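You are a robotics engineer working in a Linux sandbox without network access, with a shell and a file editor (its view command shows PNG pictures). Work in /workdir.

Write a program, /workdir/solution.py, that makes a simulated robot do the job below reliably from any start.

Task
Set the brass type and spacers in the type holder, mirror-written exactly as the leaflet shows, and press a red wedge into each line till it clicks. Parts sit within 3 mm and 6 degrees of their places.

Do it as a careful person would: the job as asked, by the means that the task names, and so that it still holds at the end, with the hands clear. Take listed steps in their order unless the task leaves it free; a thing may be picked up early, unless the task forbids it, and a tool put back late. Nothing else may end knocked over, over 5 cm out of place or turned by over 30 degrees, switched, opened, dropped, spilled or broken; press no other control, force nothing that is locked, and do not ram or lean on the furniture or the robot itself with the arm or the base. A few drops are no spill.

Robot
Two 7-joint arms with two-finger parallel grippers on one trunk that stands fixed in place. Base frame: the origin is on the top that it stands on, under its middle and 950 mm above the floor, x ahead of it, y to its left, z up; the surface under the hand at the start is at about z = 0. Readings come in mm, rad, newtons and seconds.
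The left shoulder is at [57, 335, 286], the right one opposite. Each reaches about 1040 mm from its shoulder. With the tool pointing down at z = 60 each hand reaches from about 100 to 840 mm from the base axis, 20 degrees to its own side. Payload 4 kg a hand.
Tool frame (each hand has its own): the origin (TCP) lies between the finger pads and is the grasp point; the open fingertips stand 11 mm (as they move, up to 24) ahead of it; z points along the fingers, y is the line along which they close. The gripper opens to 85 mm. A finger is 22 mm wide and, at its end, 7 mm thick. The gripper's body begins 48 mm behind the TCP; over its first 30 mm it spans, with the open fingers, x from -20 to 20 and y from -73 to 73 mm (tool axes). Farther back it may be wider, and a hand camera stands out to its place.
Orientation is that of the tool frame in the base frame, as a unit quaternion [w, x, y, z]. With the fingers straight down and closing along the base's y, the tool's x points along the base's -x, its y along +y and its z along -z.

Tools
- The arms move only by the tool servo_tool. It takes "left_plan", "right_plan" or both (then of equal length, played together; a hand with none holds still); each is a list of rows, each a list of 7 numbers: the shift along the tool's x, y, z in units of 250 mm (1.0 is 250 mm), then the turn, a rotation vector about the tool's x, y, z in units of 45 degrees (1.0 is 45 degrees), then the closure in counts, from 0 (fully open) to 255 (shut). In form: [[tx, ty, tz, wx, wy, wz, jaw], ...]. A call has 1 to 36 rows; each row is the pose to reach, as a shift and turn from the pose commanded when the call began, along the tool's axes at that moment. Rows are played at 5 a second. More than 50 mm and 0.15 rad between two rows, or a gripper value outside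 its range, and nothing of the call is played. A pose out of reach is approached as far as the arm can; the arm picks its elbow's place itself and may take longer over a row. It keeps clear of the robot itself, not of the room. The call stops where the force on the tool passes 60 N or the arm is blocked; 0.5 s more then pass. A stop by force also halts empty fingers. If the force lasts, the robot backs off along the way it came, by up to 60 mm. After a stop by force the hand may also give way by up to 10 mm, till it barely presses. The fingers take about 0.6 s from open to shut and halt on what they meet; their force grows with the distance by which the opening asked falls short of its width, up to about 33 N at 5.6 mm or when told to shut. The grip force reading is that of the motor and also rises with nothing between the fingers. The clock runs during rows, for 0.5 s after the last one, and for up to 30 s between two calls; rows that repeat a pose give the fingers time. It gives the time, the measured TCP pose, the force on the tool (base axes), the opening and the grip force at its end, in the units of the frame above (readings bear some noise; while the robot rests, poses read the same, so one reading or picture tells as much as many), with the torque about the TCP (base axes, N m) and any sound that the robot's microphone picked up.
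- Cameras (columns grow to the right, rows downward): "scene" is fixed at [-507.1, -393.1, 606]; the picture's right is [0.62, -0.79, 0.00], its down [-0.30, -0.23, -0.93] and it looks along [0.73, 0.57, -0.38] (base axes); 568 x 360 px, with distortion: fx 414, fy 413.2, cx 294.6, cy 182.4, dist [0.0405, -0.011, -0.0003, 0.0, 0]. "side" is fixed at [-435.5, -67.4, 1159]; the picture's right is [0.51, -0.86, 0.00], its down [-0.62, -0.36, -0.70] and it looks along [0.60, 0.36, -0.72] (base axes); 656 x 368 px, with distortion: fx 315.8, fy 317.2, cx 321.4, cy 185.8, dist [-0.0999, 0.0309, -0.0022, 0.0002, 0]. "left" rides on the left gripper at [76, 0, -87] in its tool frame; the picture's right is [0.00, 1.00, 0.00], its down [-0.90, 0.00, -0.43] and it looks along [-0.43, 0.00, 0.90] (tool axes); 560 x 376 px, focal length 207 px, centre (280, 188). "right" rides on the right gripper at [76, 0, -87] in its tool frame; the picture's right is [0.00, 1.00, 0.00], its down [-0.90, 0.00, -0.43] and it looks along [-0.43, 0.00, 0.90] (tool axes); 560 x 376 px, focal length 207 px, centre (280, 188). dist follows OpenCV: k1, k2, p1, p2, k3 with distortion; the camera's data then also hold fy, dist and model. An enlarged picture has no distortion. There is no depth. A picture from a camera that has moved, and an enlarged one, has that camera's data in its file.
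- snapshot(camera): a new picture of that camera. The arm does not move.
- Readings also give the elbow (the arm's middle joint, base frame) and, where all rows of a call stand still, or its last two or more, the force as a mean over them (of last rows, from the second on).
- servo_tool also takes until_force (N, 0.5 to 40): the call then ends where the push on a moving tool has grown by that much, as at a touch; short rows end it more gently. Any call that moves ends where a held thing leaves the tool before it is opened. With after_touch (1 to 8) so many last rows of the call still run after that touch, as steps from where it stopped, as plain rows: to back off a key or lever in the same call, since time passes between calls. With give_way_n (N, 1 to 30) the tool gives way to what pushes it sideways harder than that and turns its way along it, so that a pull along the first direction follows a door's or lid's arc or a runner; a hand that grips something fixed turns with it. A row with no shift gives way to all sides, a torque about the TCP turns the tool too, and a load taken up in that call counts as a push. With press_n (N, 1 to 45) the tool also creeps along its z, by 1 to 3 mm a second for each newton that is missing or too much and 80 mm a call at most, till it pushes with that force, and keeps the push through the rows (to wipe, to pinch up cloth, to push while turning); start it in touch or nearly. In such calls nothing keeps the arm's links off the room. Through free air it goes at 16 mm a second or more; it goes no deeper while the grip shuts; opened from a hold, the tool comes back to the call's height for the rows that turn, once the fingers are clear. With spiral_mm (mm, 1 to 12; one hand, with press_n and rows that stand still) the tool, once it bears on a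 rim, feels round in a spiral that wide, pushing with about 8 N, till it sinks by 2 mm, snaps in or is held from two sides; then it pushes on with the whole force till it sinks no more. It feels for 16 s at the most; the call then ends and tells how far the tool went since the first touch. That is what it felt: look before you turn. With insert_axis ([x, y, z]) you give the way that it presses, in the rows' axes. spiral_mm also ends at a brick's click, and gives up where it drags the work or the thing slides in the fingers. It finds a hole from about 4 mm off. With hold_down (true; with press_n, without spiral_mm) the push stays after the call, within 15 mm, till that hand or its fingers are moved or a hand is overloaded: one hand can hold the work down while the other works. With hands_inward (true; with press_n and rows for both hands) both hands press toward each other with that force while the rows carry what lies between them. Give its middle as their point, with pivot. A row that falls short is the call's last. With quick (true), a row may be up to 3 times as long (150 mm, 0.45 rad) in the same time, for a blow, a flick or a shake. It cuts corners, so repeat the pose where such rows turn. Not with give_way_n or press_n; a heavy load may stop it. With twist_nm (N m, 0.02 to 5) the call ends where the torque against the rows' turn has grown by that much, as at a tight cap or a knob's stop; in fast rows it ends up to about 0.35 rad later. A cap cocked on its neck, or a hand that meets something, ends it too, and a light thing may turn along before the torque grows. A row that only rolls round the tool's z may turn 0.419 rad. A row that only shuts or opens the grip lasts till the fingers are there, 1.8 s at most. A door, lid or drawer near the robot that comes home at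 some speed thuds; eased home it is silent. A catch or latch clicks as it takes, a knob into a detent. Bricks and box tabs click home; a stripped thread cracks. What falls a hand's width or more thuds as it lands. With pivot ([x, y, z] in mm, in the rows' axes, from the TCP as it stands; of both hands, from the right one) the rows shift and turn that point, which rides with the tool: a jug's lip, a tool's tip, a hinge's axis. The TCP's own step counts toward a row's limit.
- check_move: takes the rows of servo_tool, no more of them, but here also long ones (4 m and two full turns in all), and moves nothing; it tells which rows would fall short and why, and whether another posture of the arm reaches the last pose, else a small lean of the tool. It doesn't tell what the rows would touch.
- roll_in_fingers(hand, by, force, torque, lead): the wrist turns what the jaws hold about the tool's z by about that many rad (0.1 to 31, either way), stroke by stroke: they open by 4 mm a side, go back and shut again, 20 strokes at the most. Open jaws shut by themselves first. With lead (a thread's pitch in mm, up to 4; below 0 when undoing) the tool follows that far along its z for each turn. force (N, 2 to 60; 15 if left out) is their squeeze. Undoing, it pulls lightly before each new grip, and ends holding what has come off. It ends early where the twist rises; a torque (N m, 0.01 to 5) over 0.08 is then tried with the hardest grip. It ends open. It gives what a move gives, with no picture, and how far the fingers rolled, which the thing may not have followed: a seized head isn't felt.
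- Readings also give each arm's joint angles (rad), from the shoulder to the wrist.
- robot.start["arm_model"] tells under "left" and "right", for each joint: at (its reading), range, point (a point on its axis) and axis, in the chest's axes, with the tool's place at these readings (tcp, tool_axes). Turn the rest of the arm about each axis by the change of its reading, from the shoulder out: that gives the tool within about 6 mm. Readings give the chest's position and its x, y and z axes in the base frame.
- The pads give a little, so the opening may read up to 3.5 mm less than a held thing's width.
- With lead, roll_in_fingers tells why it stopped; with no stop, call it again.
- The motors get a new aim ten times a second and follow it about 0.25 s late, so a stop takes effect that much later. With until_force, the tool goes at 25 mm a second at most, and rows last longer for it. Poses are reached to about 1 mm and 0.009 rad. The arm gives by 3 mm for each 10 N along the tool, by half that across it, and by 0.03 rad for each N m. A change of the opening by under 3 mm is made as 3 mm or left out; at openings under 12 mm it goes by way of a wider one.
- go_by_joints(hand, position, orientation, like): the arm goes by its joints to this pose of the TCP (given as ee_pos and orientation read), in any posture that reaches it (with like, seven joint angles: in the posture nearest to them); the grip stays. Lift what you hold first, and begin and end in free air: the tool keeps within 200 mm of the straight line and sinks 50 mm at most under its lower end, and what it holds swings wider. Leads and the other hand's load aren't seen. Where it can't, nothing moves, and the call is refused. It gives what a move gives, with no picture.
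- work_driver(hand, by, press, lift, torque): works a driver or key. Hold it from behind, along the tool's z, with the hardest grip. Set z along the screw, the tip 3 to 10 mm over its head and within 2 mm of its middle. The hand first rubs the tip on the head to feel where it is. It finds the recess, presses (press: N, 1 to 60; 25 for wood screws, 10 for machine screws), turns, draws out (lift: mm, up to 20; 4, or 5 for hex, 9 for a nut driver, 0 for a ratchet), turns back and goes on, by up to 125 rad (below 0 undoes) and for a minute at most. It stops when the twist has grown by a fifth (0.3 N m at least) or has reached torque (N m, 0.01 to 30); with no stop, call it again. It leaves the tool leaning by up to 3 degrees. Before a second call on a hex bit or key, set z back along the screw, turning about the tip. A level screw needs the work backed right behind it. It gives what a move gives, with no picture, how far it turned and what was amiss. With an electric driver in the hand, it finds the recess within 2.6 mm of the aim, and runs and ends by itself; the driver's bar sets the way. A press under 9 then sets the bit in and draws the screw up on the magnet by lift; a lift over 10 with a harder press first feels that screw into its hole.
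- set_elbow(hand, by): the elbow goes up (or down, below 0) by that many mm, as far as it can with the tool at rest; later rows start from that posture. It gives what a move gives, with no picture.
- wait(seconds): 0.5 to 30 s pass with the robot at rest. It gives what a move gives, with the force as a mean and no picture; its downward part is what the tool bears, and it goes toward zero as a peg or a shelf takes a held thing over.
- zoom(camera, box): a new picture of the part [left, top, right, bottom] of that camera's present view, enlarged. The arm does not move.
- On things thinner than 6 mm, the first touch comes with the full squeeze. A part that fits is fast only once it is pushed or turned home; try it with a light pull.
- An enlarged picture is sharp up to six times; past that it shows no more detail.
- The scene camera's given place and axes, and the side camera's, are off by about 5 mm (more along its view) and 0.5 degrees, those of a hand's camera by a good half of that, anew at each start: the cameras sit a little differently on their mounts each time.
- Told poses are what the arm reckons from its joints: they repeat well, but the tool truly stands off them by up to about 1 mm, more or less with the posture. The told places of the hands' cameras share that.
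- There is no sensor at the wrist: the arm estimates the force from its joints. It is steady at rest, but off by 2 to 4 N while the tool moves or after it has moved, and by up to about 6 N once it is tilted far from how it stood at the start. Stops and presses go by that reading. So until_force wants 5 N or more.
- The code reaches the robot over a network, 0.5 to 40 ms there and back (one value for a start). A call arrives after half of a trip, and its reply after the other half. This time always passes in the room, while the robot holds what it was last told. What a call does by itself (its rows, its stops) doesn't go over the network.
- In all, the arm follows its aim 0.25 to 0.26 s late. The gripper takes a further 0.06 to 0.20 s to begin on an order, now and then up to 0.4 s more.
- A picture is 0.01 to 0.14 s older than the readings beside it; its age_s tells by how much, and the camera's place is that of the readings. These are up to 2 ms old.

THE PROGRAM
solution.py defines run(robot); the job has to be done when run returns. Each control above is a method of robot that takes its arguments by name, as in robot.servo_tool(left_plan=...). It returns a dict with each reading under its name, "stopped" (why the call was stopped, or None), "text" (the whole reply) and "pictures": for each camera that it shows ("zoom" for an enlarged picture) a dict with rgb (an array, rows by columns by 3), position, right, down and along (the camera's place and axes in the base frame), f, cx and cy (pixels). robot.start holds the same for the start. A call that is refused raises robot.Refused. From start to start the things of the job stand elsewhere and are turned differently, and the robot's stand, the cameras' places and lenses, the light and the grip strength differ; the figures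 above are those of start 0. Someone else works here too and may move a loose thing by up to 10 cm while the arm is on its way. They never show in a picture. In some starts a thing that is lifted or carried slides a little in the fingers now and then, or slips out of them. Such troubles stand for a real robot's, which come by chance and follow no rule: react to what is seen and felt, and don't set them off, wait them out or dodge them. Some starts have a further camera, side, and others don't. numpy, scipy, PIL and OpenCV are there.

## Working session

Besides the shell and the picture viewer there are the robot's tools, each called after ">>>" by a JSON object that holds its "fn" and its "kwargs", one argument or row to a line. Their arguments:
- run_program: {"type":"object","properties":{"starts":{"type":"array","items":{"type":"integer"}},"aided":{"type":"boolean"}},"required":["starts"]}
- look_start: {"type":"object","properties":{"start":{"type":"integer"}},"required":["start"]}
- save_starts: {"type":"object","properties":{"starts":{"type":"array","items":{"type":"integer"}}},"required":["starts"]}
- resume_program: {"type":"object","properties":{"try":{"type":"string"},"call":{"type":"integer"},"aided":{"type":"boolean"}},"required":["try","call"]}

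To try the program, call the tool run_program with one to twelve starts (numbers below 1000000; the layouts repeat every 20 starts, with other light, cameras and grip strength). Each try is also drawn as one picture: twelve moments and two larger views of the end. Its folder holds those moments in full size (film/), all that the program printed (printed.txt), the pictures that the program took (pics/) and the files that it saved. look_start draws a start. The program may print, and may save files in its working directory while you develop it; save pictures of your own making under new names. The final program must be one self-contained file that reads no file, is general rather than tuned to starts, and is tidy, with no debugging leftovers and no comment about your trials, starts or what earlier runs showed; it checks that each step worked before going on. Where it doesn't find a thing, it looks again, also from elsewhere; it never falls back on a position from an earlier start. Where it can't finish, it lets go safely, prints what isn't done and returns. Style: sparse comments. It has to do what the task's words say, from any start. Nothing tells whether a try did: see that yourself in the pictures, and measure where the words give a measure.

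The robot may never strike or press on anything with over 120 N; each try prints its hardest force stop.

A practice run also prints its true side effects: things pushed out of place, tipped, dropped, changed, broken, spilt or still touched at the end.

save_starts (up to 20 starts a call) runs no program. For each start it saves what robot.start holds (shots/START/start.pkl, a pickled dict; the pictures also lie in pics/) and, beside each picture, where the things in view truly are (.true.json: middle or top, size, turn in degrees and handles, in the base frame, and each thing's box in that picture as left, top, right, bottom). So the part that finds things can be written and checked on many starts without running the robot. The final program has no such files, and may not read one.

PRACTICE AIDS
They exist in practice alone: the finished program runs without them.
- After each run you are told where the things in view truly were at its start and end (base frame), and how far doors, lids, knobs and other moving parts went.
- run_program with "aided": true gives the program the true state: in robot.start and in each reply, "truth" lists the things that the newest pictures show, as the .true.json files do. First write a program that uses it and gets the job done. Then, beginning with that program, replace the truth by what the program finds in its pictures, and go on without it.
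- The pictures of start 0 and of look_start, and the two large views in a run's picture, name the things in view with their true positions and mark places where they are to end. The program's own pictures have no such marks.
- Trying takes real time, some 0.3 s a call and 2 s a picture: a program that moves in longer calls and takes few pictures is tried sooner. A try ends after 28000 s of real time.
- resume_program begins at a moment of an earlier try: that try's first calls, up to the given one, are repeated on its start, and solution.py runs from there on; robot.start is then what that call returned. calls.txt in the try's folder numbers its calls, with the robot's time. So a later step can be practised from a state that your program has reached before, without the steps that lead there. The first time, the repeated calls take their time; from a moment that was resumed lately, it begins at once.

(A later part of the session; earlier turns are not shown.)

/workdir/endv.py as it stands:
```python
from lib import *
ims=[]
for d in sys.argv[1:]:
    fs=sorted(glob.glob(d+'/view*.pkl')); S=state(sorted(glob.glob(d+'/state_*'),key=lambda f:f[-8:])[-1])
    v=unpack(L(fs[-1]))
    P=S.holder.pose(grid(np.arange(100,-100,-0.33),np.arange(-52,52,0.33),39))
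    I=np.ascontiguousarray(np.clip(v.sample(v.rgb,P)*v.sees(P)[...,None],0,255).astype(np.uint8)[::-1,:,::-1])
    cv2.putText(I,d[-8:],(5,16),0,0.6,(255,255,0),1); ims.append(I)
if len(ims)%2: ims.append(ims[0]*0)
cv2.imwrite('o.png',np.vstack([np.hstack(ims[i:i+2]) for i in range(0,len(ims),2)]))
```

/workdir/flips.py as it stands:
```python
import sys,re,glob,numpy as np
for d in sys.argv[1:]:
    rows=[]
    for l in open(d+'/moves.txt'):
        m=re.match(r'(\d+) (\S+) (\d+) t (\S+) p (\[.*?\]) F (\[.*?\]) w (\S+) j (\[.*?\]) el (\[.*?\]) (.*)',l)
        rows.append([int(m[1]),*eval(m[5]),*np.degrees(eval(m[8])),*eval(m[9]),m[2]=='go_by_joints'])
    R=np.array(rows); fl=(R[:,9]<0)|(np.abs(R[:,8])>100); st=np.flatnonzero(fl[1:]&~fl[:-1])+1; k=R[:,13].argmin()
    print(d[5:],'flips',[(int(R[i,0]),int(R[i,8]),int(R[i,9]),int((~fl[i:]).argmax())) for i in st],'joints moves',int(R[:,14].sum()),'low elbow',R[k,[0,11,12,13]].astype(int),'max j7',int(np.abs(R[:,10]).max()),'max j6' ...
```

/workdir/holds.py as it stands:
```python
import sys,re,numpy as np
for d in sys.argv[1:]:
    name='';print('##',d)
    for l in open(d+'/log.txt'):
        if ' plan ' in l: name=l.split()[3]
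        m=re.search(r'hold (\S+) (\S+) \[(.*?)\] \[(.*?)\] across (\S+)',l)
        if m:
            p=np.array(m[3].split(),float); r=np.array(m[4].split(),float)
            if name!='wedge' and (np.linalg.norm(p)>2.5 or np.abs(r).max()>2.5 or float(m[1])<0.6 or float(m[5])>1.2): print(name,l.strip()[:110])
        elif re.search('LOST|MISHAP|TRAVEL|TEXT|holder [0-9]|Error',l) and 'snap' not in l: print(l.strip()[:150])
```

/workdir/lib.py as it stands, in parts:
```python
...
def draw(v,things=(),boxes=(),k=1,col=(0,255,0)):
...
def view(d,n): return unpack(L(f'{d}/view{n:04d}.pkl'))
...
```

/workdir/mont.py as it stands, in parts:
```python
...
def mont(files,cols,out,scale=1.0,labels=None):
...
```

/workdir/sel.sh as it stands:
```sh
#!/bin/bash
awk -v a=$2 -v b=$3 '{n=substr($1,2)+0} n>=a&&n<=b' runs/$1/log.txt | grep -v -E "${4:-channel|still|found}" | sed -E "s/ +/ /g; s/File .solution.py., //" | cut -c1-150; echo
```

>>> {"fn": "run_program", "kwargs": {
  "starts": [60,61,63,65,66,67]
}}

```text
start 60: the program ran to its end; ended at 1151 s after 744 calls; force stops 0; side effects: none; picture: runs/021_start60/film.png
truly, at the start (base frame, mm): type holder middle [319.0, 142.0, 13.0], turned -95.0 degrees; brass letter u middle [265.0, -170.0, 21.0], turned -22.0 degrees; brass letter r middle [246.0, -224.0, 21.0], turned 91.0 degrees; brass letter b middle [395.0, -55.0, 21.0], turned -90.0 degrees; brass letter a middle [201.0, -30.0, 9.0], turned -97.0 degrees; brass letter n middle [352.0, -100.0, 21.0], turned -27.0 degrees; brass letter i middle [217.0, -120.0, 12.0], turned 3.0 degrees; brass letter s middle [301.0, -15.0, 21.0], turned -90.0 degrees; brass letter m middle [208.0, -86.0, 10.0], turned -88.0 degrees; brass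 letter o middle [401.0, -134.0, 21.0], turned -173.0 degrees; wide spacer middle [301.0, -215.0, 19.0], turned -90.0 degrees; brass letter t middle [301.0, -55.0, 21.0], turned -90.0 degrees; brass letter o middle [348.0, -135.0, 21.0], turned -90.0 degrees; brass letter m middle [345.0, 27.0, 10.0], turned -67.0 degrees; brass letter o middle [348.0, -175.0, 21.0], turned -90.0 degrees; thin spacer middle [299.0, -167.0, 19.0], turned 11.0 degrees
truly, at the end (base frame, mm): type holder middle [319.0, 142.0, 13.0], turned -95.0 degrees; brass letter u middle [336.0, 68.0, 28.0], turned -95.0 degrees; brass letter r middle [337.0, 85.0, 28.0], turned -95.0 degrees; brass letter b middle [339.0, 102.0, 28.0], turned -95.0 degrees; brass letter a middle [341.0, 119.0, 28.0], turned -95.0 degrees; brass letter n middle [342.0, 136.0, 28.0], turned -95.0 degrees; brass letter i middle [343.0, 148.0, 28.0], turned 85.0 degrees; brass letter s middle [345.0, 160.0, 28.0], turned -95.0 degrees; brass letter m middle [346.0, 177.0, 28.0], turned -95.0 degrees; brass letter o middle [292.0, 115.0, 28.0], turned 85.0 degrees; wide spacer middle [300.0, 197.0, 26.0], turned -95.0 degrees; brass letter t middle [290.0, 99.0, 28.0], turned -95.0 degrees; brass letter o middle [295.0, 153.0, 28.0], turned -95.0 degrees; brass letter m middle [294.0, 134.0, 28.0], turned -95.0 degrees; brass letter o middle [348.0, 196.0, 28.0], turned -95.0 degrees; thin spacer middle [297.0, 166.0, 26.0], turned -95.0 degrees
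Both lines are set and their wedges have clicked.

start 61: the program ran to its end; ended at 1702 s after 1077 calls; force stops 0; side effects: none; picture: runs/021_start61/film.png
truly, at the start (base frame, mm): type holder middle [300.0, 190.0, 13.0], turned -90.0 degrees; brass letter u middle [321.0, -132.0, 21.0], turned 94.0 degrees; brass letter r middle [364.0, -172.0, 21.0], turned -88.0 degrees; brass letter b middle [364.0, 26.0, 21.0], turned -95.0 degrees; brass letter a middle [410.0, -6.0, 21.0], turned 33.0 degrees; brass letter n middle [262.0, -21.0, 21.0], turned 77.0 degrees; brass letter i middle [409.0, -91.0, 21.0], turned -88.0 degrees; brass letter s middle [208.0, -63.0, 11.0], turned 91.0 degrees; brass letter m middle [411.0, -170.0, 21.0], turned -88.0 degrees; brass letter o middle [276.0, -134.0, 21.0], turned -172.0 degrees; wide spacer middle [317.0, -173.0, 19.0], turned -88.0 degrees; brass letter t middle [313.0, -13.0, 21.0], turned -88.0 degrees; brass letter o middle [362.0, -92.0, 21.0], turned -88.0 degrees; brass letter m middle [269.0, 73.0, 12.0], turned -10.0 degrees; brass letter o middle [371.0, -20.0, 21.0], turned -94.0 degrees; thin spacer middle [227.0, 80.0, 10.0], turned 31.0 degrees
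truly, at the end (base frame, mm): type holder middle [300.0, 190.0, 13.0], turned -90.0 degrees; brass letter u middle [324.0, 118.0, 28.0], turned -90.0 degrees; brass letter r middle [324.0, 134.0, 28.0], turned -90.0 degrees; brass letter b middle [324.0, 151.0, 28.0], turned -90.0 degrees; brass letter a middle [324.0, 169.0, 28.0], turned -90.0 degrees; brass letter n middle [324.0, 185.0, 28.0], turned 90.0 degrees; brass letter i middle [324.0, 197.0, 28.0], turned -90.0 degrees; brass letter s middle [324.0, 210.0, 28.0], turned -90.0 degrees; brass letter m middle [324.0, 227.0, 28.0], turned -90.0 degrees; brass letter o middle [324.0, 246.0, 28.0], turned 90.0 degrees; wide spacer middle [276.0, 123.0, 26.0], turned -90.0 degrees; brass letter t middle [276.0, 144.0, 28.0], turned -90.0 degrees; brass letter o middle [276.0, 198.0, 28.0], turned -90.0 degrees; brass letter m middle [276.0, 179.0, 28.0], turned -90.0 degrees; brass letter o middle [276.0, 160.0, 28.0], turned -90.0 degrees; thin spacer middle [276.0, 211.0, 26.0], turned -90.0 degrees
Both lines are set and their wedges have clicked.

start 63: the program ran to its end; ended at 1144 s after 749 calls; force stops 0; side effects: none; picture: runs/021_start63/film.png
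truly, at the start (base frame, mm): type holder middle [358.0, 243.0, 13.0], turned -92.0 degrees; brass letter u middle [417.0, 87.0, 21.0], turned 12.0 degrees; brass letter r middle [400.0, -84.0, 21.0], turned -72.0 degrees; brass letter b middle [461.0, 39.0, 21.0], turned -93.0 degrees; brass letter a middle [463.0, 79.0, 21.0], turned -93.0 degrees; brass letter n middle [328.0, 43.0, 21.0], turned -165.0 degrees; brass letter i middle [456.0, -40.0, 21.0], turned -93.0 degrees; brass letter s middle [314.0, 7.0, 21.0], turned 62.0 degrees; brass letter m middle [451.0, -120.0, 21.0], turned -93.0 degrees; brass letter o middle [411.0, 2.0, 21.0], turned -93.0 degrees; wide spacer middle [357.0, -115.0, 19.0], turned -93.0 degrees; brass letter t middle [357.0, 1.0, 21.0], turned 89.0 degrees; brass letter o middle [409.0, -38.0, 21.0], turned -93.0 degrees; brass letter m middle [266.0, 94.0, 12.0], turned -93.0 degrees; brass letter o middle [360.0, 130.0, 11.0], turned -159.0 degrees; thin spacer middle [360.0, -75.0, 19.0], turned -93.0 degrees
truly, at the end (base frame, mm): type holder middle [358.0, 243.0, 13.0], turned -92.0 degrees; brass letter u middle [380.0, 170.0, 28.0], turned -92.0 degrees; brass letter r middle [380.0, 186.0, 28.0], turned -92.0 degrees; brass letter b middle [380.0, 203.0, 28.0], turned -92.0 degrees; brass letter a middle [381.0, 221.0, 28.0], turned -92.0 degrees; brass letter n middle [382.0, 237.0, 28.0], turned 88.0 degrees; brass letter i middle [382.0, 249.0, 28.0], turned -92.0 degrees; brass letter s middle [383.0, 262.0, 28.0], turned -92.0 degrees; brass letter m middle [333.0, 233.0, 28.0], turned -92.0 degrees; brass letter o middle [333.0, 214.0, 28.0], turned -92.0 degrees; wide spacer middle [335.0, 296.0, 26.0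], turned -92.0 degrees; brass letter t middle [332.0, 197.0, 28.0], turned -92.0 degrees; brass letter o middle [384.0, 298.0, 28.0], turned -92.0 degrees; brass letter m middle [383.0, 279.0, 28.0], turned -92.0 degrees; brass letter o middle [334.0, 252.0, 28.0], turned 88.0 degrees; thin spacer middle [334.0, 265.0, 26.0], turned -92.0 degrees
Both lines are set and their wedges have clicked.

start 65: the program ran to its end; ended at 748 s after 492 calls; force stops 0; side effects: none; picture: runs/021_start65/film.png
truly, at the start (base frame, mm): type holder middle [375.0, 189.0, 13.0], turned -88.0 degrees; brass letter u middle [309.0, -178.0, 21.0], turned -80.0 degrees; brass letter r middle [258.0, -35.0, 9.0], turned 71.0 degrees; brass letter b middle [445.0, -25.0, 21.0], turned -90.0 degrees; brass letter a middle [445.0, 15.0, 21.0], turned -90.0 degrees; brass letter n middle [398.0, -25.0, 21.0], turned -90.0 degrees; brass letter i middle [303.0, -102.0, 21.0], turned 128.0 degrees; brass letter s middle [364.0, -70.0, 21.0], turned 0.0 degrees; brass letter m middle [388.0, -184.0, 21.0], turned -86.0 degrees; brass letter o middle [438.0, -190.0, 21.0], turned -160.0 degrees; wide spacer middle [351.0, -185.0, 19.0], turned -90.0 degrees; brass letter t middle [351.0, -25.0, 21.0], turned -90.0 degrees; brass letter o middle [405.0, -140.0, 21.0], turned 82.0 degrees; brass letter m middle [347.0, -144.0, 21.0], turned 16.0 degrees; brass letter o middle [357.0, 64.0, 12.0], turned -94.0 degrees; thin spacer middle [299.0, -138.0, 19.0], turned -40.0 degrees
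truly, at the end (base frame, mm): type holder middle [375.0, 189.0, 13.0], turned -88.0 degrees; brass letter u middle [402.0, 118.0, 28.0], turned -88.0 degrees; brass letter r middle [401.0, 135.0, 28.0], turned -88.0 degrees; brass letter b middle [400.0, 152.0, 28.0], turned -88.0 degrees; brass letter a middle [399.0, 169.0, 28.0], turned -88.0 degrees; brass letter n middle [399.0, 186.0, 28.0], turned -88.0 degrees; brass letter i middle [399.0, 198.0, 28.0], turned 92.0 degrees; brass letter s middle [398.0, 210.0, 28.0], turned -88.0 degrees; brass letter m middle [397.0, 227.0, 28.0], turned -88.0 degrees; brass letter o middle [396.0, 246.0, 28.0], turned 92.0 degrees; wide spacer middle [353.0, 121.0, 26.0], turned -88.0 degrees; brass letter t middle [353.0, 142.0, 28.0], turned -88.0 degrees; brass letter o middle [352.0, 158.0, 28.0], turned 92.0 degrees; brass letter m middle [351.0, 177.0, 28.0], turned -88.0 degrees; brass letter o middle [350.0, 196.0, 28.0], turned -88.0 degrees; thin spacer middle [350.0, 210.0, 26.0], turned -88.0 degrees
Both lines are set and their wedges have clicked.

start 66: the program ran to its end; ended at 675 s after 493 calls; force stops 0; side effects: none; picture: runs/021_start66/film.png
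truly, at the start (base frame, mm): type holder middle [316.0, 243.0, 13.0], turned -95.0 degrees; brass letter u middle [217.0, 63.0, 12.0], turned -2.0 degrees; brass letter r middle [348.0, -115.0, 21.0], turned -90.0 degrees; brass letter b middle [353.0, 120.0, 12.0], turned 104.0 degrees; brass letter a middle [396.0, 85.0, 21.0], turned -90.0 degrees; brass letter n middle [382.0, 39.0, 21.0], turned -177.0 degrees; brass letter i middle [395.0, -35.0, 21.0], turned -90.0 degrees; brass letter s middle [315.0, -2.0, 21.0], turned -178.0 degrees; brass letter m middle [395.0, -115.0, 21.0], turned -90.0 degrees; brass letter o middle [348.0, 5.0, 21.0], turned -90.0 degrees; wide spacer middle [253.0, -119.0, 19.0], turned -85.0 degrees; brass letter t middle [302.0, 45.0, 21.0], turned -90.0 degrees; brass letter o middle [348.0, -35.0, 21.0], turned -90.0 degrees; brass letter m middle [349.0, 85.0, 21.0], turned -90.0 degrees; brass letter o middle [264.0, 13.0, 21.0], turned 86.0 degrees; thin spacer middle [401.0, 134.0, 10.0], turned -161.0 degrees
truly, at the end (base frame, mm): type holder middle [316.0, 243.0, 13.0], turned -95.0 degrees; brass letter u middle [333.0, 169.0, 28.0], turned -95.0 degrees; brass letter r middle [335.0, 186.0, 28.0], turned -95.0 degrees; brass letter b middle [336.0, 203.0, 28.0], turned -95.0 degrees; brass letter a middle [338.0, 220.0, 28.0], turned -95.0 degrees; brass letter n middle [339.0, 236.0, 28.0], turned 85.0 degrees; brass letter i middle [341.0, 248.0, 28.0], turned -95.0 degrees; brass letter s middle [341.0, 261.0, 28.0], turned -95.0 degrees; brass letter m middle [343.0, 278.0, 28.0], turned -95.0 degrees; brass letter o middle [292.0, 253.0, 28.0], turned -95.0 degrees; wide spacer middle [286.0, 178.0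, 26.0], turned -95.0 degrees; brass letter t middle [288.0, 199.0, 28.0], turned -95.0 degrees; brass letter o middle [289.0, 215.0, 28.0], turned 85.0 degrees; brass letter m middle [291.0, 234.0, 28.0], turned -95.0 degrees; brass letter o middle [344.0, 297.0, 28.0], turned 85.0 degrees; thin spacer middle [294.0, 266.0, 26.0], turned 85.0 degrees
Both lines are set and their wedges have clicked.

start 67: the program ran to its end; ended at 608 s after 418 calls; force stops 0; side effects: none; picture: runs/021_start67/film.png
truly, at the start (base frame, mm): type holder middle [348.0, 197.0, 13.0], turned -90.0 degrees; brass letter u middle [354.0, -55.0, 21.0], turned -40.0 degrees; brass letter r middle [462.0, -17.0, 21.0], turned -121.0 degrees; brass letter b middle [369.0, 28.0, 21.0], turned 97.0 degrees; brass letter a middle [438.0, 81.0, 12.0], turned -32.0 degrees; brass letter n middle [413.0, -14.0, 21.0], turned -94.0 degrees; brass letter i middle [319.0, -135.0, 21.0], turned -132.0 degrees; brass letter s middle [364.0, -124.0, 21.0], turned 155.0 degrees; brass letter m middle [448.0, -177.0, 21.0], turned -94.0 degrees; brass letter o middle [410.0, -54.0, 21.0], turned -94.0 degrees; wide spacer middle [355.0, -170.0, 19.0], turned -94.0 degrees; brass letter t middle [366.0, -10.0, 21.0], turned -94.0 degrees; brass letter o middle [407.0, -93.0, 21.0], turned -94.0 degrees; brass letter m middle [416.0, 26.0, 21.0], turned -94.0 degrees; brass letter o middle [404.0, -133.0, 21.0], turned -94.0 degrees; thin spacer middle [267.0, -26.0, 10.0], turned 163.0 degrees
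truly, at the end (base frame, mm): type holder middle [348.0, 197.0, 13.0], turned -90.0 degrees; brass letter u middle [372.0, 124.0, 28.0], turned -90.0 degrees; brass letter r middle [372.0, 141.0, 28.0], turned -90.0 degrees; brass letter b middle [372.0, 158.0, 28.0], turned -90.0 degrees; brass letter a middle [372.0, 176.0, 28.0], turned -90.0 degrees; brass letter n middle [372.0, 192.0, 28.0], turned -90.0 degrees; brass letter i middle [372.0, 204.0, 28.0], turned -90.0 degrees; brass letter s middle [372.0, 216.0, 28.0], turned -90.0 degrees; brass letter m middle [373.0, 234.0, 28.0], turned -90.0 degrees; brass letter o middle [373.0, 253.0, 28.0], turned -90.0 degrees; wide spacer middle [325.0, 249.0, 26.0], turned -90.0 degrees; brass letter t middle [324.0, 151.0, 28.0], turned -90.0 degrees; brass letter o middle [324.0, 205.0, 28.0], turned -90.0 degrees; brass letter m middle [324.0, 186.0, 28.0], turned -90.0 degrees; brass letter o middle [324.0, 167.0, 28.0], turned -90.0 degrees; thin spacer middle [324.0, 218.0, 26.0], turned 90.0 degrees
Both lines are set and their wedges have clicked.
```

```bash
cd /workdir; grep -c leant runs/021*/moves.txt; python flips.py runs/021*; python holds.py runs/021* | grep -E "##|LOST|MISHAP|TRAVEL|Error"; python endv.py runs/021*
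```

```text
runs/021_start60/moves.txt:0
runs/021_start61/moves.txt:0
runs/021_start63/moves.txt:0
runs/021_start65/moves.txt:0
runs/021_start66/moves.txt:0
runs/021_start67/moves.txt:0
021_start60 flips [] joints moves 0 low elbow [283 164 -73 350] max j7 152 max j6 95
021_start61 flips [(710, -50, -2, 6)] joints moves 0 low elbow [1037  170  -64  386] max j7 165 max j6 98
021_start63 flips [] joints moves 0 low elbow [187 249 -21 420] max j7 148 max j6 91
021_start65 flips [] joints moves 0 low elbow [123 227 -48 356] max j7 150 max j6 90
021_start66 flips [] joints moves 0 low elbow [213 246 -11 444] max j7 148 max j6 91
021_start67 flips [] joints moves 0 low elbow [383 268  -6 428] max j7 148 max j6 86
## runs/021_start60
[364 1956] MISHAP File "solution.py", line 1628, in line_up
[389 2054] MISHAP File "solution.py", line 1628, in line_up
[467 2445] MISHAP File "solution.py", line 1628, in line_up
## runs/021_start61
[72 475] LOST U 0.00 [321.66 -32.77  56.2 ]
[73 477] MISHAP File "solution.py", line 1263, in go
[218 1244] LOST S 0.00 [421.63 202.04  54.8 ]
[219 1246] MISHAP File "solution.py", line 1263, in go
[269 1484] LOST S 0.00 [420.98 199.3   46.33]
[270 1486] MISHAP File "solution.py", line 1263, in go
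[457 2484] LOST wide 0.00 [280.46  85.77  57.5 ]
[458 2486] MISHAP File "solution.py", line 1263, in go
[579 3009] MISHAP File "solution.py", line 1628, in line_up
[624 3198] LOST thin 0.00 [423.16 155.33  55.3 ]
[625 3200] MISHAP File "solution.py", line 1263, in go
[741 3882] MISHAP File "solution.py", line 1628, in line_up
[743 3895] LOST thin 0.00 [422.13 206.66  73.97]
[744 3897] MISHAP File "solution.py", line 1263, in go
[891 4549] LOST wide 0.00 [392.76 182.56  39.24]
[892 4552] MISHAP File "solution.py", line 1263, in go
[974 5019] LOST wedge 0.00 [422.77 202.62  55.  ]
[975 5021] MISHAP File "solution.py", line 1263, in go
## runs/021_start63
[127 653] LOST N 0.00 [369.44 205.37  66.7 ]
[128 655] MISHAP File "solution.py", line 1263, in go
[284 1449] LOST O 0.00 [408.47 -35.66  47.1 ]
[285 1451] MISHAP File "solution.py", line 1263, in go
[369 1903] MISHAP File "solution.py", line 1628, in line_up
[450 2295] LOST O 0.00 [400.87  30.91  66.3 ]
[451 2299] MISHAP File "solution.py", line 1263, in go
[638 3347] MISHAP File "solution.py", line 1549, in pick
[653 3416] MISHAP File "solution.py", line 1549, in pick
[668 3489] MISHAP File "solution.py", line 1549, in pick
[708 3678] MISHAP File "solution.py", line 1628, in line_up
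## runs/021_start65
## runs/021_start66
[386 1837] MISHAP File "solution.py", line 1628, in line_up
## runs/021_start67
```

View /workdir/o.png

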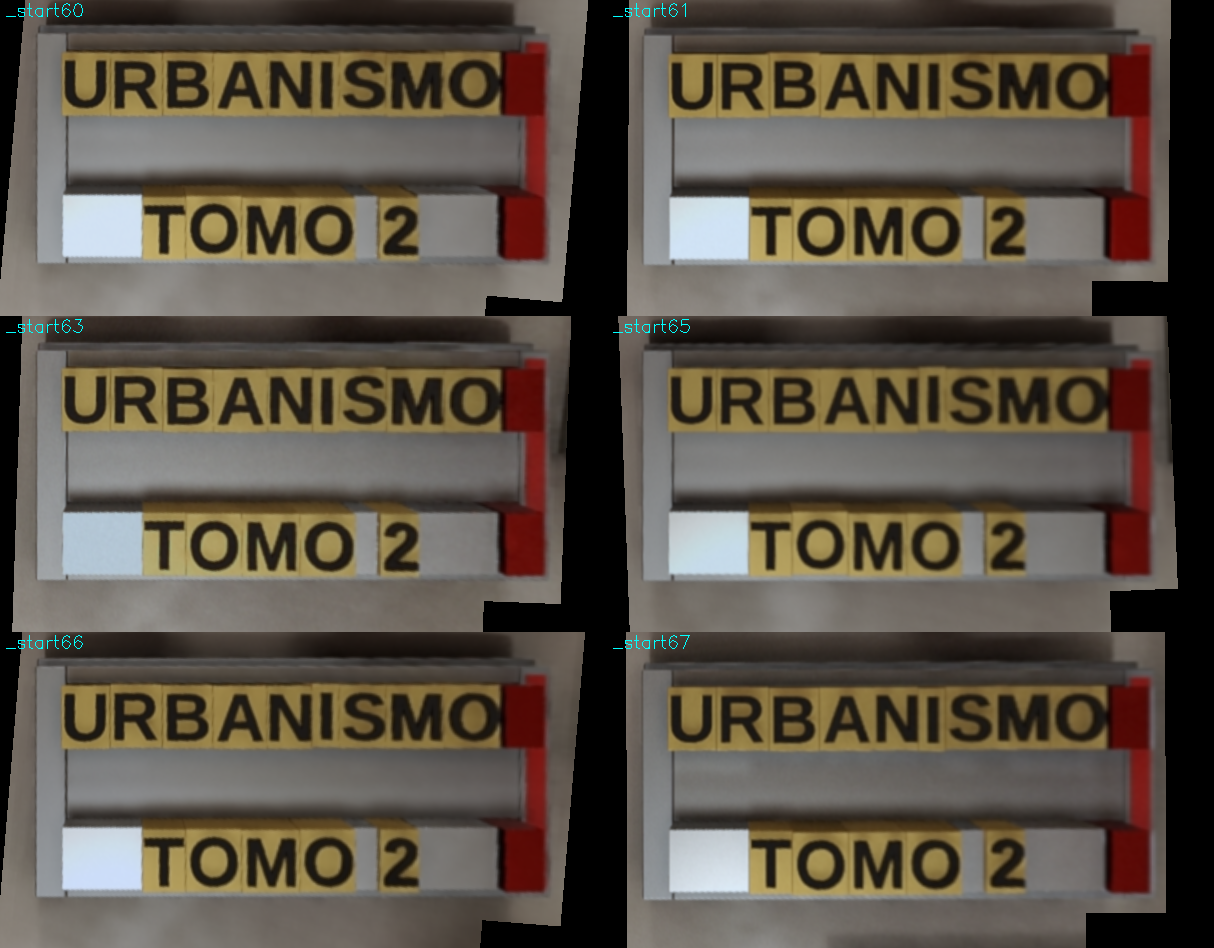

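```bash
cd /workdir; for r in "60 73" "200 219" "255 270" "445 458" "565 580" "610 625" "728 744" "875 892" "960 975"; do ./sel.sh 021_start61 $r "channel|still|found|examined|first|====|MISHAP"; done
```

```text
[63 368] plan U 11.34 ('[-4.08 0. 1.25] [180. 0. 0.]', 149, 29.0, np.True_) None
[66 449] hover U sc 170 m 0.77 at [ 320.4 -132.2 19.7] up [ 0. -0. 1.] lean 0 low 8.9 yaw 95 shift [ 0.55 -0.06 -0. ] 0.84
[69 457] closed 20.80 21.00 -0.20 [-0.13 0.32 0.45] [-0.1 0.4 1. ]
[71 472] TEXT ['stopped in row 12 (left hand): the held thing left the tool; the commanded pose is now the measured one']
[72 475] LOST U 0.00 [321.66 -32.77 56.2 ]

[210 1198] plan S 41.74 ('[0. 0.19 3.26] [-94.2 -94.2 -49. ]', 161, 24.5, np.True_) [423. 203. 10.75] [ 0. 0. -0.]
[212 1218] hover S sc 161 m 0.76 at [421.9 204.9 10.5] up [ 0. -1. 0.] lean 0 low 0.0 yaw 147 shift [0.25 0.04 0. ] -32.34
[215 1227] closed 15.60 15.50 0.30 [-0.05 -0.24 0.12] [ 2. -1.3 -0.5]
[217 1241] TEXT ['stopped in row 13 (left hand): the held thing left the tool; the commanded pose is now the measured one']
[218 1244] LOST S 0.00 [421.63 202.04 54.8 ]

[261 1431] plan S 135.97 ('[4.26 0. 2.84] [ 0. -35. 0.]', 129, 30.0, np.True_) [423. 203. 7.75] [-69.3 -69.3 -69.3]
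[263 1464] hover S sc 40 m 0.61 at [422.3 203.3 12.6] up [ 0. 0. -1.] lean 0 low -0.0 yaw 75 shift [ 0.03 -0.09 -0. ] 0.30
[266 1474] closed 21.20 21.00 0.40 [ 0.4 -0.04 0.16] [ 1.9 -0.5 0.6]
[268 1480] TEXT ['stopped in row 1 (left hand): the held thing left the tool; the commanded pose is now the measured one']
[269 1484] LOST S 0.00 [420.98 199.3 46.33]

[449 2422] plan wide 2.58 ('[0. 0. 2.] [180. 0. 0.]', 172, 29.0, np.True_) None
[451 2463] hover wide sc 61 m 0.75 at [ 316.8 -173.1 18.4] up [ 0. -0. 1.] lean 0 low 8.3 yaw -88 shift [-0.03 0.12 -0. ] 0.21
[454 2470] closed 21.20 21.00 0.40 [ 0.18 0.1 -0.43] [-1.1 -0.4 0.6]
[456 2481] TEXT ['stopped in row 14 (left hand): the held thing left the tool; the commanded pose is now the measured one']
[457 2484] LOST wide 0.00 [280.46 85.77 57.5 ]

[571 2968] plan thin 10.03 ('[-8.35 0. 0.5 ] [180. 0. 0.]', 59, 29.0, np.True_) None
[573 2980] hover thin sc 40 m 0.71 at [226.6 79.6 10. ] up [-0. -0. 1.] lean 0 low -0.0 yaw 32 shift [ 0.39 -0.31 -0. ] 0.48
[576 2987] closed 20.80 21.00 0.00 [ 0.09 0.03 -0.4 ] [ 0.2 -0.5 2. ]
[579 3008] hold 0.70 0.58 [-5.23 -0. -6.28] [-0. 9.5 -0. ] across 1.25 gap 20.80

[615 3143] plan thin 56.82 ('[ 6.18 0. -1.33] [169.1 0. -61.6]', 34, 30.0, np.True_) [423. 158. 10.] [ 0. 0. -75.]
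[618 3171] hover thin sc 32 m 0.61 at [422.1 156.7 3.9] up [ 1. -0. -0.] lean 0 low 0.0 yaw 91 shift [ 0.19 -1.46 0. ] 0.56
[621 3180] closed 21.20 21.00 0.40 [-0.08 -0.41 0.64] [ 1.1 -0.9 -0.8]
[623 3194] TEXT ['stopped in row 16 (left hand): the held thing left the tool; the commanded pose is now the measured one']
[624 3198] LOST thin 0.00 [423.16 155.33 55.3 ]

[733 3851] plan thin 7.14 ('[-8.35 0. 0.5 ] [180. 0. 0.]', 59, 29.0, np.True_) None
[735 3859] hover thin sc 31 m 0.62 at [420.6 202.2 10. ] up [-0. 0. 1.] lean 0 low -0.0 yaw -92 shift [-0.04 0.23 -0. ] -0.83
[738 3867] closed 20.80 21.00 0.00 [ 0.08 -0.02 0.1 ] [-1.1 -0.7 2. ]
[741 3882] hold 0.73 0.57 [-4.45 -0.07 -8.52] [ 0. -4.4 0. ] across 0.62 gap 20.80
[742 3892] TEXT ['stopped in row 10 (left hand): the held thing left the tool; the commanded pose is now the measured one']
[743 3895] LOST thin 0.00 [422.13 206.66 73.97]

[883 4524] plan wide 3.88 ('[-0.12 0. 2.03] [179.6 0. -12.6]', 179, 29.0, np.True_) None
[885 4532] hover wide sc 63 m 0.76 at [393. 182.8 10. ] up [-0. -0. 1.] lean 0 low -0.0 yaw -45 shift [ 0.5 -0.45 -0. ] 0.30
[888 4541] closed 21.20 21.00 0.40 [-0.3 0.19 -0.17] [-0.7 0. 0.8]
[890 4546] TEXT ['stopped in row 1 (left hand): the held thing left the tool; the commanded pose is now the measured one']
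[891 4549] LOST wide 0.00 [392.76 182.56 39.24]

[966 4956] plan wedge 46.95 ('[1.46 0. 1.36] [ -0. -125. -0.]', 94, 30.0, np.True_) [423. 203. 10.65] [ -0. -0. -90.]
[968 4991] hover wedge sc 75 m 0.82 at [422.8 203.3 6.4] up [ 1. -0. -0.] lean 0 low -0.0 yaw 75 shift [ 0.49 0.11 -0. ] -0.04
[971 5000] closed 20.80 21.00 0.00 [-0.13 0.26 0.3 ] [ 1.6 -1.2 1.4]
[973 5016] TEXT ['stopped in row 12 (left hand): the held thing left the tool; the commanded pose is now the measured one']
[974 5019] LOST wedge 0.00 [422.77 202.62 55. ]
```

```bash
cd /workdir; for r in "115 128" "270 285" "355 370" "435 451" "620 710"; do ./sel.sh 021_start63 $r "channel|still|found|====|MISHAP"; done; ./sel.sh 021_start60 350 470 "channel|still|found|===="
```

```text
[115 610] lowered [ 0.16 -0.22 -1.19] [0.8 0. 1.9]
[116 613] slid 0.71 [-0.3 -0.23 -1.18] [2.2 2.5 1.1]
[119 619] SET A 0.81 [-0.25 -0.42 -0. ] [-0. 0. -0.1]
[119 619] plan N 6.28 ('[-4.68 0. 1.25] [180. 0. 0.]', 131, 29.0, np.True_) None
[121 630] hover N sc 149 m 0.72 at [327.2 42.5 19.7] up [0. 0. 1.] lean 1 low 8.8 yaw 15 shift [-0.28 -0.18 -0. ] 0.06
[124 639] closed 20.80 21.00 0.00 [-0.19 0.39 -0.5 ] [ 1.1 -0.8 1.9]
[126 651] TEXT ['stopped in row 14 (left hand): the held thing left the tool; the commanded pose is now the measured one']
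[127 653] LOST N 0.00 [369.44 205.37 66.7 ]

[271 1399] hold 0.62 0.62 [-0.2 -0.42 -0.55] [ 0. 0.7 -0. ] across 0.45 gap 20.80
[273 1410] lowered [ 0.11 0.24 -0.98] [0.2 0.1 1. ]
[274 1416] slid 1.42 [ 0.17 0.07 -0.78] [0. 3.8 0.8]
[277 1423] SET M 0.81 [-0.09 -0.32 0. ] [ 0. -0. 0.2]
[277 1423] plan O 2.77 ('[-2.97 0. 1.25] [180. 0. 0.]', 170, 29.0, np.True_) None
[279 1432] hover O sc 178 m 0.81 at [408.1 -38.2 19.5] up [-0. -0. 1.] lean 1 low 8.6 yaw -93 shift [-0.04 -0.08 0. ] 0.17
[282 1440] closed 21.10 21.00 0.30 [ 0.29 0.44 -0.02] [-0.6 -0.2 3. ]
[283 1445] TEXT ['stopped in row 2 (left hand): the held thing left the tool; the commanded pose is now the measured one']
[284 1449] LOST O 0.00 [408.47 -35.66 47.1 ]

[361 1872] examined wedge sc 66 m 0.81 at [480.5 257.6 10.9] up [0. 0. 1.] lean 0 low 0.2 yaw -90 True
[361 1872] plan wedge 4.04 ('[-5.75 0. 1.15] [180. 0. 0.]', 111, 29.0, np.True_) None
[363 1882] hover wedge sc 73 m 0.81 at [480.6 257.7 10.6] up [0. 0. 1.] lean 0 low -0.0 yaw -89 shift [ 0.14 0.13 -0. ] 0.21
[366 1890] closed 20.80 21.00 0.00 [-0.24 0.14 0.4 ] [1.1 0.1 3.1]
[369 1903] hold 0.66 0.49 [ 1.68 -0.08 2.89] [ 0. 5.8 -0. ] across 0.12 gap 20.80

[436 2243] hold 0.80 0.80 [ 0.49 -0.34 -1.81] [ 0. 0.5 -0. ] across 1.44 gap 20.80
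[438 2253] lowered [ 0.66 -0.24 -1.47] [ 1.4 -0.1 2.7]
[439 2257] slid 0.35 [-0.76 0.11 -1.18] [0.7 3.4 2.3]
[442 2266] SET T 0.79 [-0.37 0.3 0. ] [ 0. -0. 0.3]
[442 2266] plan O 2.77 ('[-2.97 0. 1.25] [180. 0. 0.]', 170, 29.0, np.True_) None
[444 2277] hover O sc 178 m 0.81 at [410.8 1.9 19.4] up [-0. -0. 1.] lean 1 low 8.5 yaw -93 shift [ 0.18 0.2 -0. ] 0.90
[447 2284] closed 20.80 21.00 0.00 [-0.13 0.29 0.16] [ 0.2 -0.4 2.5]
[449 2292] TEXT ['stopped in row 4 (left hand): the held thing left the tool; the commanded pose is now the measured one']
[450 2295] LOST O 0.00 [400.87 30.91 66.3 ]

[620 3248] slid 1.59 [-0.08 -0.27 -1.44] [ 3.1 4.9 -0.2]
[623 3259] SET wide 0.66 [-0. 0.03 0. ] [-0. -0. 0.1]
[632 3292] examined wedge sc 59 m 0.67 at [276.9 -12. 6.6] up [-1. -0. -0.] lean 0 low 0.0 yaw -13 True
[632 3293] plan wedge 70.01 ('[ 2.45 0. -0.35] [127.3 0. 127.3]', 192, 30.0, np.True_) [481. 257. 6.45] [ 69.3 69.3 -69.3]
[634 3334] hover wedge sc 68 m 0.77 at [276.7 -11.8 6.4] up [-1. -0. -0.] lean 0 low -0.0 yaw -13 shift [-0.21 0.15 -0. ] -0.07
[636 3342] closed 29.40 21.00 8.60 [ 0.1 0.57 -4.6 ] [ 1.1 -0.7 2. ]
[647 3377] examined wedge sc 61 m 0.68 at [276.9 -11.9 6.7] up [-1. -0. -0.] lean 1 low 0.1 yaw -13 True
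[647 3379] plan wedge 127.30 ('[-0.4 11.87 0. ] [-61.5 80.2 -80.2]', 40, 30.3, np.True_) [481. 212. 6.45] [ 58.1 75.7 -58.1]
[649 3404] hover wedge sc 76 m 0.85 at [276.8 -11.8 6.5] up [-1. -0. -0.] lean 0 low 0.0 yaw -12 shift [-0.02 0.12 0. ] 0.05
[651 3411] closed 30.40 21.30 9.30 [ 0.93 -0.26 -4.35] [0.2 0.8 2.1]
[662 3448] examined wedge sc 69 m 0.73 at [276.8 -11.9 6.4] up [-1. -0. -0.] lean 1 low -0.2 yaw -13 True
[662 3449] plan wedge 150.01 ('[ 2.45 0. -0.35] [127.3 0. 127.3]', 192, 30.0, np.True_) [481. 257. 6.45] [ 69.3 69.3 -69.3]
[664 3481] hover wedge sc 69 m 0.78 at [276.8 -11.6 6.5] up [-1. 0. -0.] lean 0 low 0.0 yaw -13 shift [-0.05 0.29 0. ] 0.23
[666 3486] closed 30.40 21.00 9.60 [ 0.45 -0.15 -4.3 ] [0.4 1. 4.1]
[677 3515] examined wedge sc 48 m 0.60 at [277.2 -12. 6.6] up [1. 0. 0.] lean 3 low -0.1 yaw 167 True
[677 3517] plan wedge 166.77 ('[6.26 0. 1.36] [ -0. -125. -0.]', 32, 30.0, np.True_) [481. 257. 10.65] [ -0. -0. -90.]
[679 3543] hover wedge sc 50 m 0.65 at [276.8 -11.6 6.4] up [ 1. 0. -0.] lean 0 low -0.0 yaw 167 shift [-0.38 0.42 -0. ] 0.68
[682 3550] closed 20.80 21.00 0.00 [-1.65 0.82 -0.15] [-0.2 1.3 5.6]
[686 3581] hold 0.78 0.78 [ 1.34 -0. -0.26] [ 0. -0.9 0. ] across 1.33 gap 20.80
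[688 3588] put [-0.06 0.37 0.03] [1.2 0.3 4.7]
[700 3636] examined wedge sc 58 m 0.75 at [480.3 257.1 10.8] up [ 0. -0. 1.] lean 0 low 0.1 yaw -90 True
[700 3636] plan wedge 4.04 ('[-5.75 0. 1.15] [180. 0. 0.]', 111, 29.0, np.True_) None
[702 3655] hover wedge sc 70 m 0.79 at [480.4 257.2 10.6] up [0. 0. 1.] lean 0 low -0.0 yaw -89 shift [ 0.17 0.11 -0. ] 0.37
[705 3662] closed 20.80 21.00 0.00 [0.21 0.01 0.3 ] [1.1 0.6 2.8]
[708 3678] hold 0.60 0.46 [ 1.61 -0.14 3. ] [ 0. 5.3 -0. ] across 0.26 gap 20.80
[710 3692] hold 0.73 0.61 [-1.2 -0.24 -3.25] [ 0. -6.4 -0. ] across 0.48 gap 20.80

[356 1921] examined wedge sc 59 m 0.76 at [441.9 161.5 10.7] up [ 0. -0. 1.] lean 0 low -0.0 yaw -90 True
[356 1921] plan wedge 4.04 ('[-5.75 0. 1.15] [180. 0. 0.]', 111, 29.0, np.True_) None
[358 1936] hover wedge sc 72 m 0.80 at [441.8 161.5 10.6] up [0. 0. 1.] lean 0 low -0.0 yaw -90 shift [-0.15 -0.05 -0. ] -0.03
[361 1942] closed 20.70 21.00 0.00 [ 0.37 0.56 -0.2 ] [-0.3 -3. -0.4]
[364 1956] hold 0.64 0.47 [-2.3 -0.08 -4.85] [ -0. -14.2 -0. ] across 0.64 gap 20.70
[364 1956] MISHAP line 1628, in line_up
[366 1971] hold 0.64 0.64 [ 1.86 -0.13 1.97] [-0. 12.5 -0. ] across 0.19 gap 20.70
[368 1981] put [ 0.11 -0.17 -0.46] [ 0. -1.4 -1.4]
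[379 2010] examined wedge sc 52 m 0.70 at [443. 159.3 9.4] up [ 0. -0. 1.] lean 0 low -1.3 yaw -95 True
[379 2011] plan wedge 4.04 ('[-5.75 0. 1.15] [180. 0. 0.]', 111, 29.0, np.True_) None
[381 2019] hover wedge sc 73 m 0.81 at [442.4 159.1 10.6] up [0. 0. 1.] lean 0 low -0.0 yaw -95 shift [-0.65 -0.14 -0. ] -0.03
[384 2028] closed 20.70 21.00 0.00 [ 0.49 0.15 -0.4 ] [-0.1 -2.2 -0.3]
[387 2043] hold 0.65 0.51 [ 0.02 -0.07 -2.76] [ -0. -12.9 -0. ] across 1.49 gap 20.70
[389 2054] hold 0.67 0.51 [-5.98 -0.02 -6.08] [-0. 11.3 0. ] across 0.04 gap 20.70
[389 2054] MISHAP line 1628, in line_up
[391 2068] hold 0.62 0.62 [ 0.15 -0. 0.33] [-0. -0.9 0. ] across 0.06 gap 20.70
[393 2078] put [ 0.3 -0.46 -0.49] [-0.9 -1.3 0.5]
[404 2105] examined wedge sc 80 m 0.78 at [443. 182.5 6.5] up [-1. 0. -0.] lean 1 low -0.1 yaw 62 False
[412 2133] examined wedge sc 70 m 0.73 at [443.1 182.8 6.1] up [-1. -0. -0.] lean 1 low -0.5 yaw 62 True
[412 2134] plan wedge 109.01 ('[ 2.45 0. -0.35] [127.3 0. 127.3]', 192, 30.0, np.True_) [443. 161. 6.45] [ 80.2 61.5 -80.2]
[414 2164] hover wedge sc 74 m 0.81 at [443. 182.3 6.4] up [-1. 0. -0.] lean 0 low -0.0 yaw 62 shift [-0.05 -0.51 -0. ] 0.04
[417 2174] closed 20.70 21.00 0.00 [ 0.41 -0.17 0.3 ] [ 1. -2. 0.1]
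[420 2206] hold 0.79 0.79 [-0.34 0. -0.33] [ 0. -0.1 -0. ] across 0.46 gap 20.70
[422 2215] put [0.65 0.15 0.17] [ 0.7 -1.9 0.3]
[434 2259] examined wedge sc 77 m 0.76 at [442.7 161.6 6.1] up [-1. -0. -0.] lean 0 low -0.4 yaw -105 True
[434 2263] plan wedge 45.96 ('[1.46 0. 1.36] [ -0. -125. -0.]', 94, 30.0, np.True_) [443. 161. 10.65] [ -0. -0. -90.]
[436 2306] hover wedge sc 76 m 0.83 at [443.2 161.3 6.5] up [ 1. 0. -0.] lean 0 low 0.0 yaw 75 shift [ 0.52 -0.27 0. ] -0.09
[439 2314] closed 20.70 21.00 0.00 [-0.28 0.06 -0.11] [ 0.6 -0.3 1.1]
[443 2357] hold 0.90 0.90 [ 0.06 -0. -0.69] [-0. -1. -0.] across 0.31 gap 20.70
[445 2366] put [-0.03 -0.25 0.07] [ 2.1 -1.5 4.4]
[459 2416] examined wedge sc 59 m 0.76 at [442.2 161.8 10.6] up [-0. 0. 1.] lean 0 low -0.1 yaw -90 True
[459 2416] plan wedge 4.04 ('[-5.75 0. 1.15] [180. 0. 0.]', 111, 29.0, np.True_) None
[461 2425] hover wedge sc 73 m 0.81 at [442. 161.9 10.6] up [0. 0. 1.] lean 0 low -0.0 yaw -89 shift [-0.15 0.14 -0. ] 0.18
[464 2432] closed 20.70 21.00 0.00 [-0.87 0.07 0.3 ] [-0.1 -0.6 0.1]
[467 2445] hold 0.58 0.46 [ 2.37 -0.1 2.99] [ 0. 5.4 -0. ] across 0.43 gap 20.70
[467 2445] MISHAP line 1628, in line_up
[469 2455] hold 0.69 0.52 [-2.23 -0.3 -3.94] [ 0. -6.3 -0. ] across 0.40 gap 20.70
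```

```bash
cd /workdir; cat lib.py; cat mont.py; ./mv.sh 021_start63 633 638; cat mv.sh
```

```text
import sys,pickle,time,glob,os
os.environ['OPENBLAS_NUM_THREADS']='1'
for f in('p0','p1','p2','p3','p4','p5'):
    if os.path.exists(f'/workdir/dev/{f}.py'): exec(compile(open(f'/workdir/dev/{f}.py').read(),f'dev/{f}.py','exec'))
from mont import mont
cv2.setNumThreads(1)
np.set_printoptions(precision=2,suppress=True,linewidth=220)
def L(f): return pickle.load(open(f,'rb'))
def log(*a): print(*['%.2f'%b if isinstance(b,(float,np.floating)) else b for b in a])
def unpack(raw,mount=None,balance=None):
    if isinstance(raw,list): return [unpack(r,mount,balance) for r in raw]
    v=View(raw['picture'],mount or Pose(*raw['mount']),raw['balance'] if balance is None else balance); v.raw=raw
    v.screens=[(Pose(p,R),h) for p,R,h in raw.get('screens',[])]; return v
def draw(v,things=(),boxes=(),k=1,col=(0,255,0)):
    I=np.ascontiguousarray(v.raw['picture']['rgb'][...,::-1]); I=cv2.resize(I,None,fx=k,fy=k,interpolation=cv2.INTER_CUBIC)
    for t in things:
        p=t.pose(t.shape.outline(t.pose.inv()(v.pose.p))[0]); p=p[v.sees(p)]
        for u in (v.pixels(p)+.5)*k-.5: cv2.circle(I,tuple(np.int32(u*16)),10,col,-1,cv2.LINE_AA,4)
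    for P,h in boxes:
        c=P(np.vstack([rectangle(-h[0],h[0],-h[1],h[1],z) for z in(-h[2],h[2])])); u=np.int32((v.pixels(c)+.5)*k)
        for a,b in [(i,(i+1)%4) for i in range(4)]+[(4+i,4+(i+1)%4) for i in range(4)]+[(i,i+4) for i in range(4)]: cv2.line(I,tuple(u[a]),tuple(u[b]),(255,255,0),1)
    return I
def show(p): return f'{p.name:5s} sc {p.score:4.0f} m {p.match:.2f} at {np.round(p.pose.p,1)} up {np.round(p.pose.R[2],1)} lean {p.lean:.0f} low {p.corners[:,2].min():.1f} yaw {wrap(p.pose.yaw):.0f}'
def sp(P): return f'{np.round(P.p,2)} {np.round(np.degrees(turn_of(P.R)),1)}'
def state(f):
    d=L(f) if isinstance(f,str) else f; g=lambda t: (lambda p:(setattr(p,'score',t[3]),setattr(p,'match',t[4]),setattr(p,'sure',t[5]),p)[-1])(Piece(SHAPES[t[0]],Pose(t[1],t[2])))
    arm=Arm.__new__(Arm); arm.sign=1; arm.shoulder=np.array([57.,335,286])
    S=Scene(arm); S.anchor=d['anchor']; S.holder=Piece(Holder(),Pose(*d['holder'])); S.loose=[g(t) for t in d['loose']]; S.holder.shape.lines=tuple([g(t) for t in l] for l in d['lines']); S.clutter,S.tall=d['clutter'],d['tall']; return S
def view(d,n): return unpack(L(f'{d}/view{n:04d}.pkl'))
_state0=state
def state(f):
    S=_state0(f)
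    for p in S.holder.shape.pieces: p.pose.p[2]=Holder.FLOOR+p.shape.half[2]
    return S
import sys,cv2,numpy as np
def mont(files,cols,out,scale=1.0,labels=None):
    ims=[cv2.imread(f) if isinstance(f,str) else f for f in files]
    ims=[cv2.resize(i,None,fx=scale,fy=scale,interpolation=cv2.INTER_CUBIC if scale>1 else cv2.INTER_AREA) for i in ims]
    h=max(i.shape[0] for i in ims); w=max(i.shape[1] for i in ims)
    rows=(len(ims)+cols-1)//cols
    M=np.zeros((rows*h,cols*w,3),np.uint8)
    for k,i in enumerate(ims):
        r,c=divmod(k,cols); M[r*h:r*h+i.shape[0],c*w:c*w+i.shape[1]]=i
        if labels: cv2.putText(M,str(labels[k]),(c*w+3,r*h+14),0,0.5,(0,255,255),1)
    cv2.imwrite(out,M)
if __name__=='__main__':
    mont(sys.argv[4:],int(sys.argv[2]),sys.argv[1],float(sys.argv[3]))
633 16 t 986.0 p [275.7 -12.4 51.1] F [0.6 1.1 1.4] w 29.4 j [0.792 0.641 -0.297 1.981 0.326 0.564 -1.093] el [239.2 156.1 624.1] 
635 1 t 986.8 p [276.1 -11.5 40.7] F [-0.2 -0.8 2.1] w 29.4 j [0.801 0.661 -0.283 1.988 0.337 0.532 -1.101] el [243.0 149.1 619.1] 
636 1 t 988.1 p [276.2 -12.2 32.6] F [1.1 -0.7 2.0] w 29.4 j [0.815 0.677 -0.267 1.993 0.344 0.51 -1.11] el [244.0 142.8 614.9] ["stopped in row 1: the force on the tool changed by as much as was asked
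637 1 t 988.8 p [276.4 -12.2 32.6] F [0.9 -0.1 2.8] w 29.4 j [0.81 0.682 -0.272 1.983 0.34 0.524 -1.103] el [245.9 143.0 613.9] 
638 1 t 989.5 p [276.3 -12.2 55.5] F [0.8 0.2 -0.4] w 29.4 j [0.792 0.632 -0.298 1.97 0.316 0.585 -1.082] el [238.0 157.8 625.9] 
#!/bin/bash
awk -v a=$2 -v b=$3 '$1>=a && $1<=b' runs/$1/moves.txt | sed -E 's/servo_tool //; s/, / /g; s/; the commanded.*//; s/ \(left hand\)//' | cut -c1-${4:-230}
```

```bash
cd /workdir; cat > t27.py <<'EOF'
from lib import *
ims=[];labs=[]
for d,n in (('021_start60',364),('021_start60',387),('021_start60',389),('021_start60',391),('021_start63',369),('021_start63',708),('021_start60',467),('021_start63',634)):
    v=view('runs/'+d,n); ims.append(draw(v)); labs.append(f'{d[-2:]} {n}')
mont(ims,3,'o.png',0.85,labs)
EOF
python t27.py
```

```text
(no output)
```

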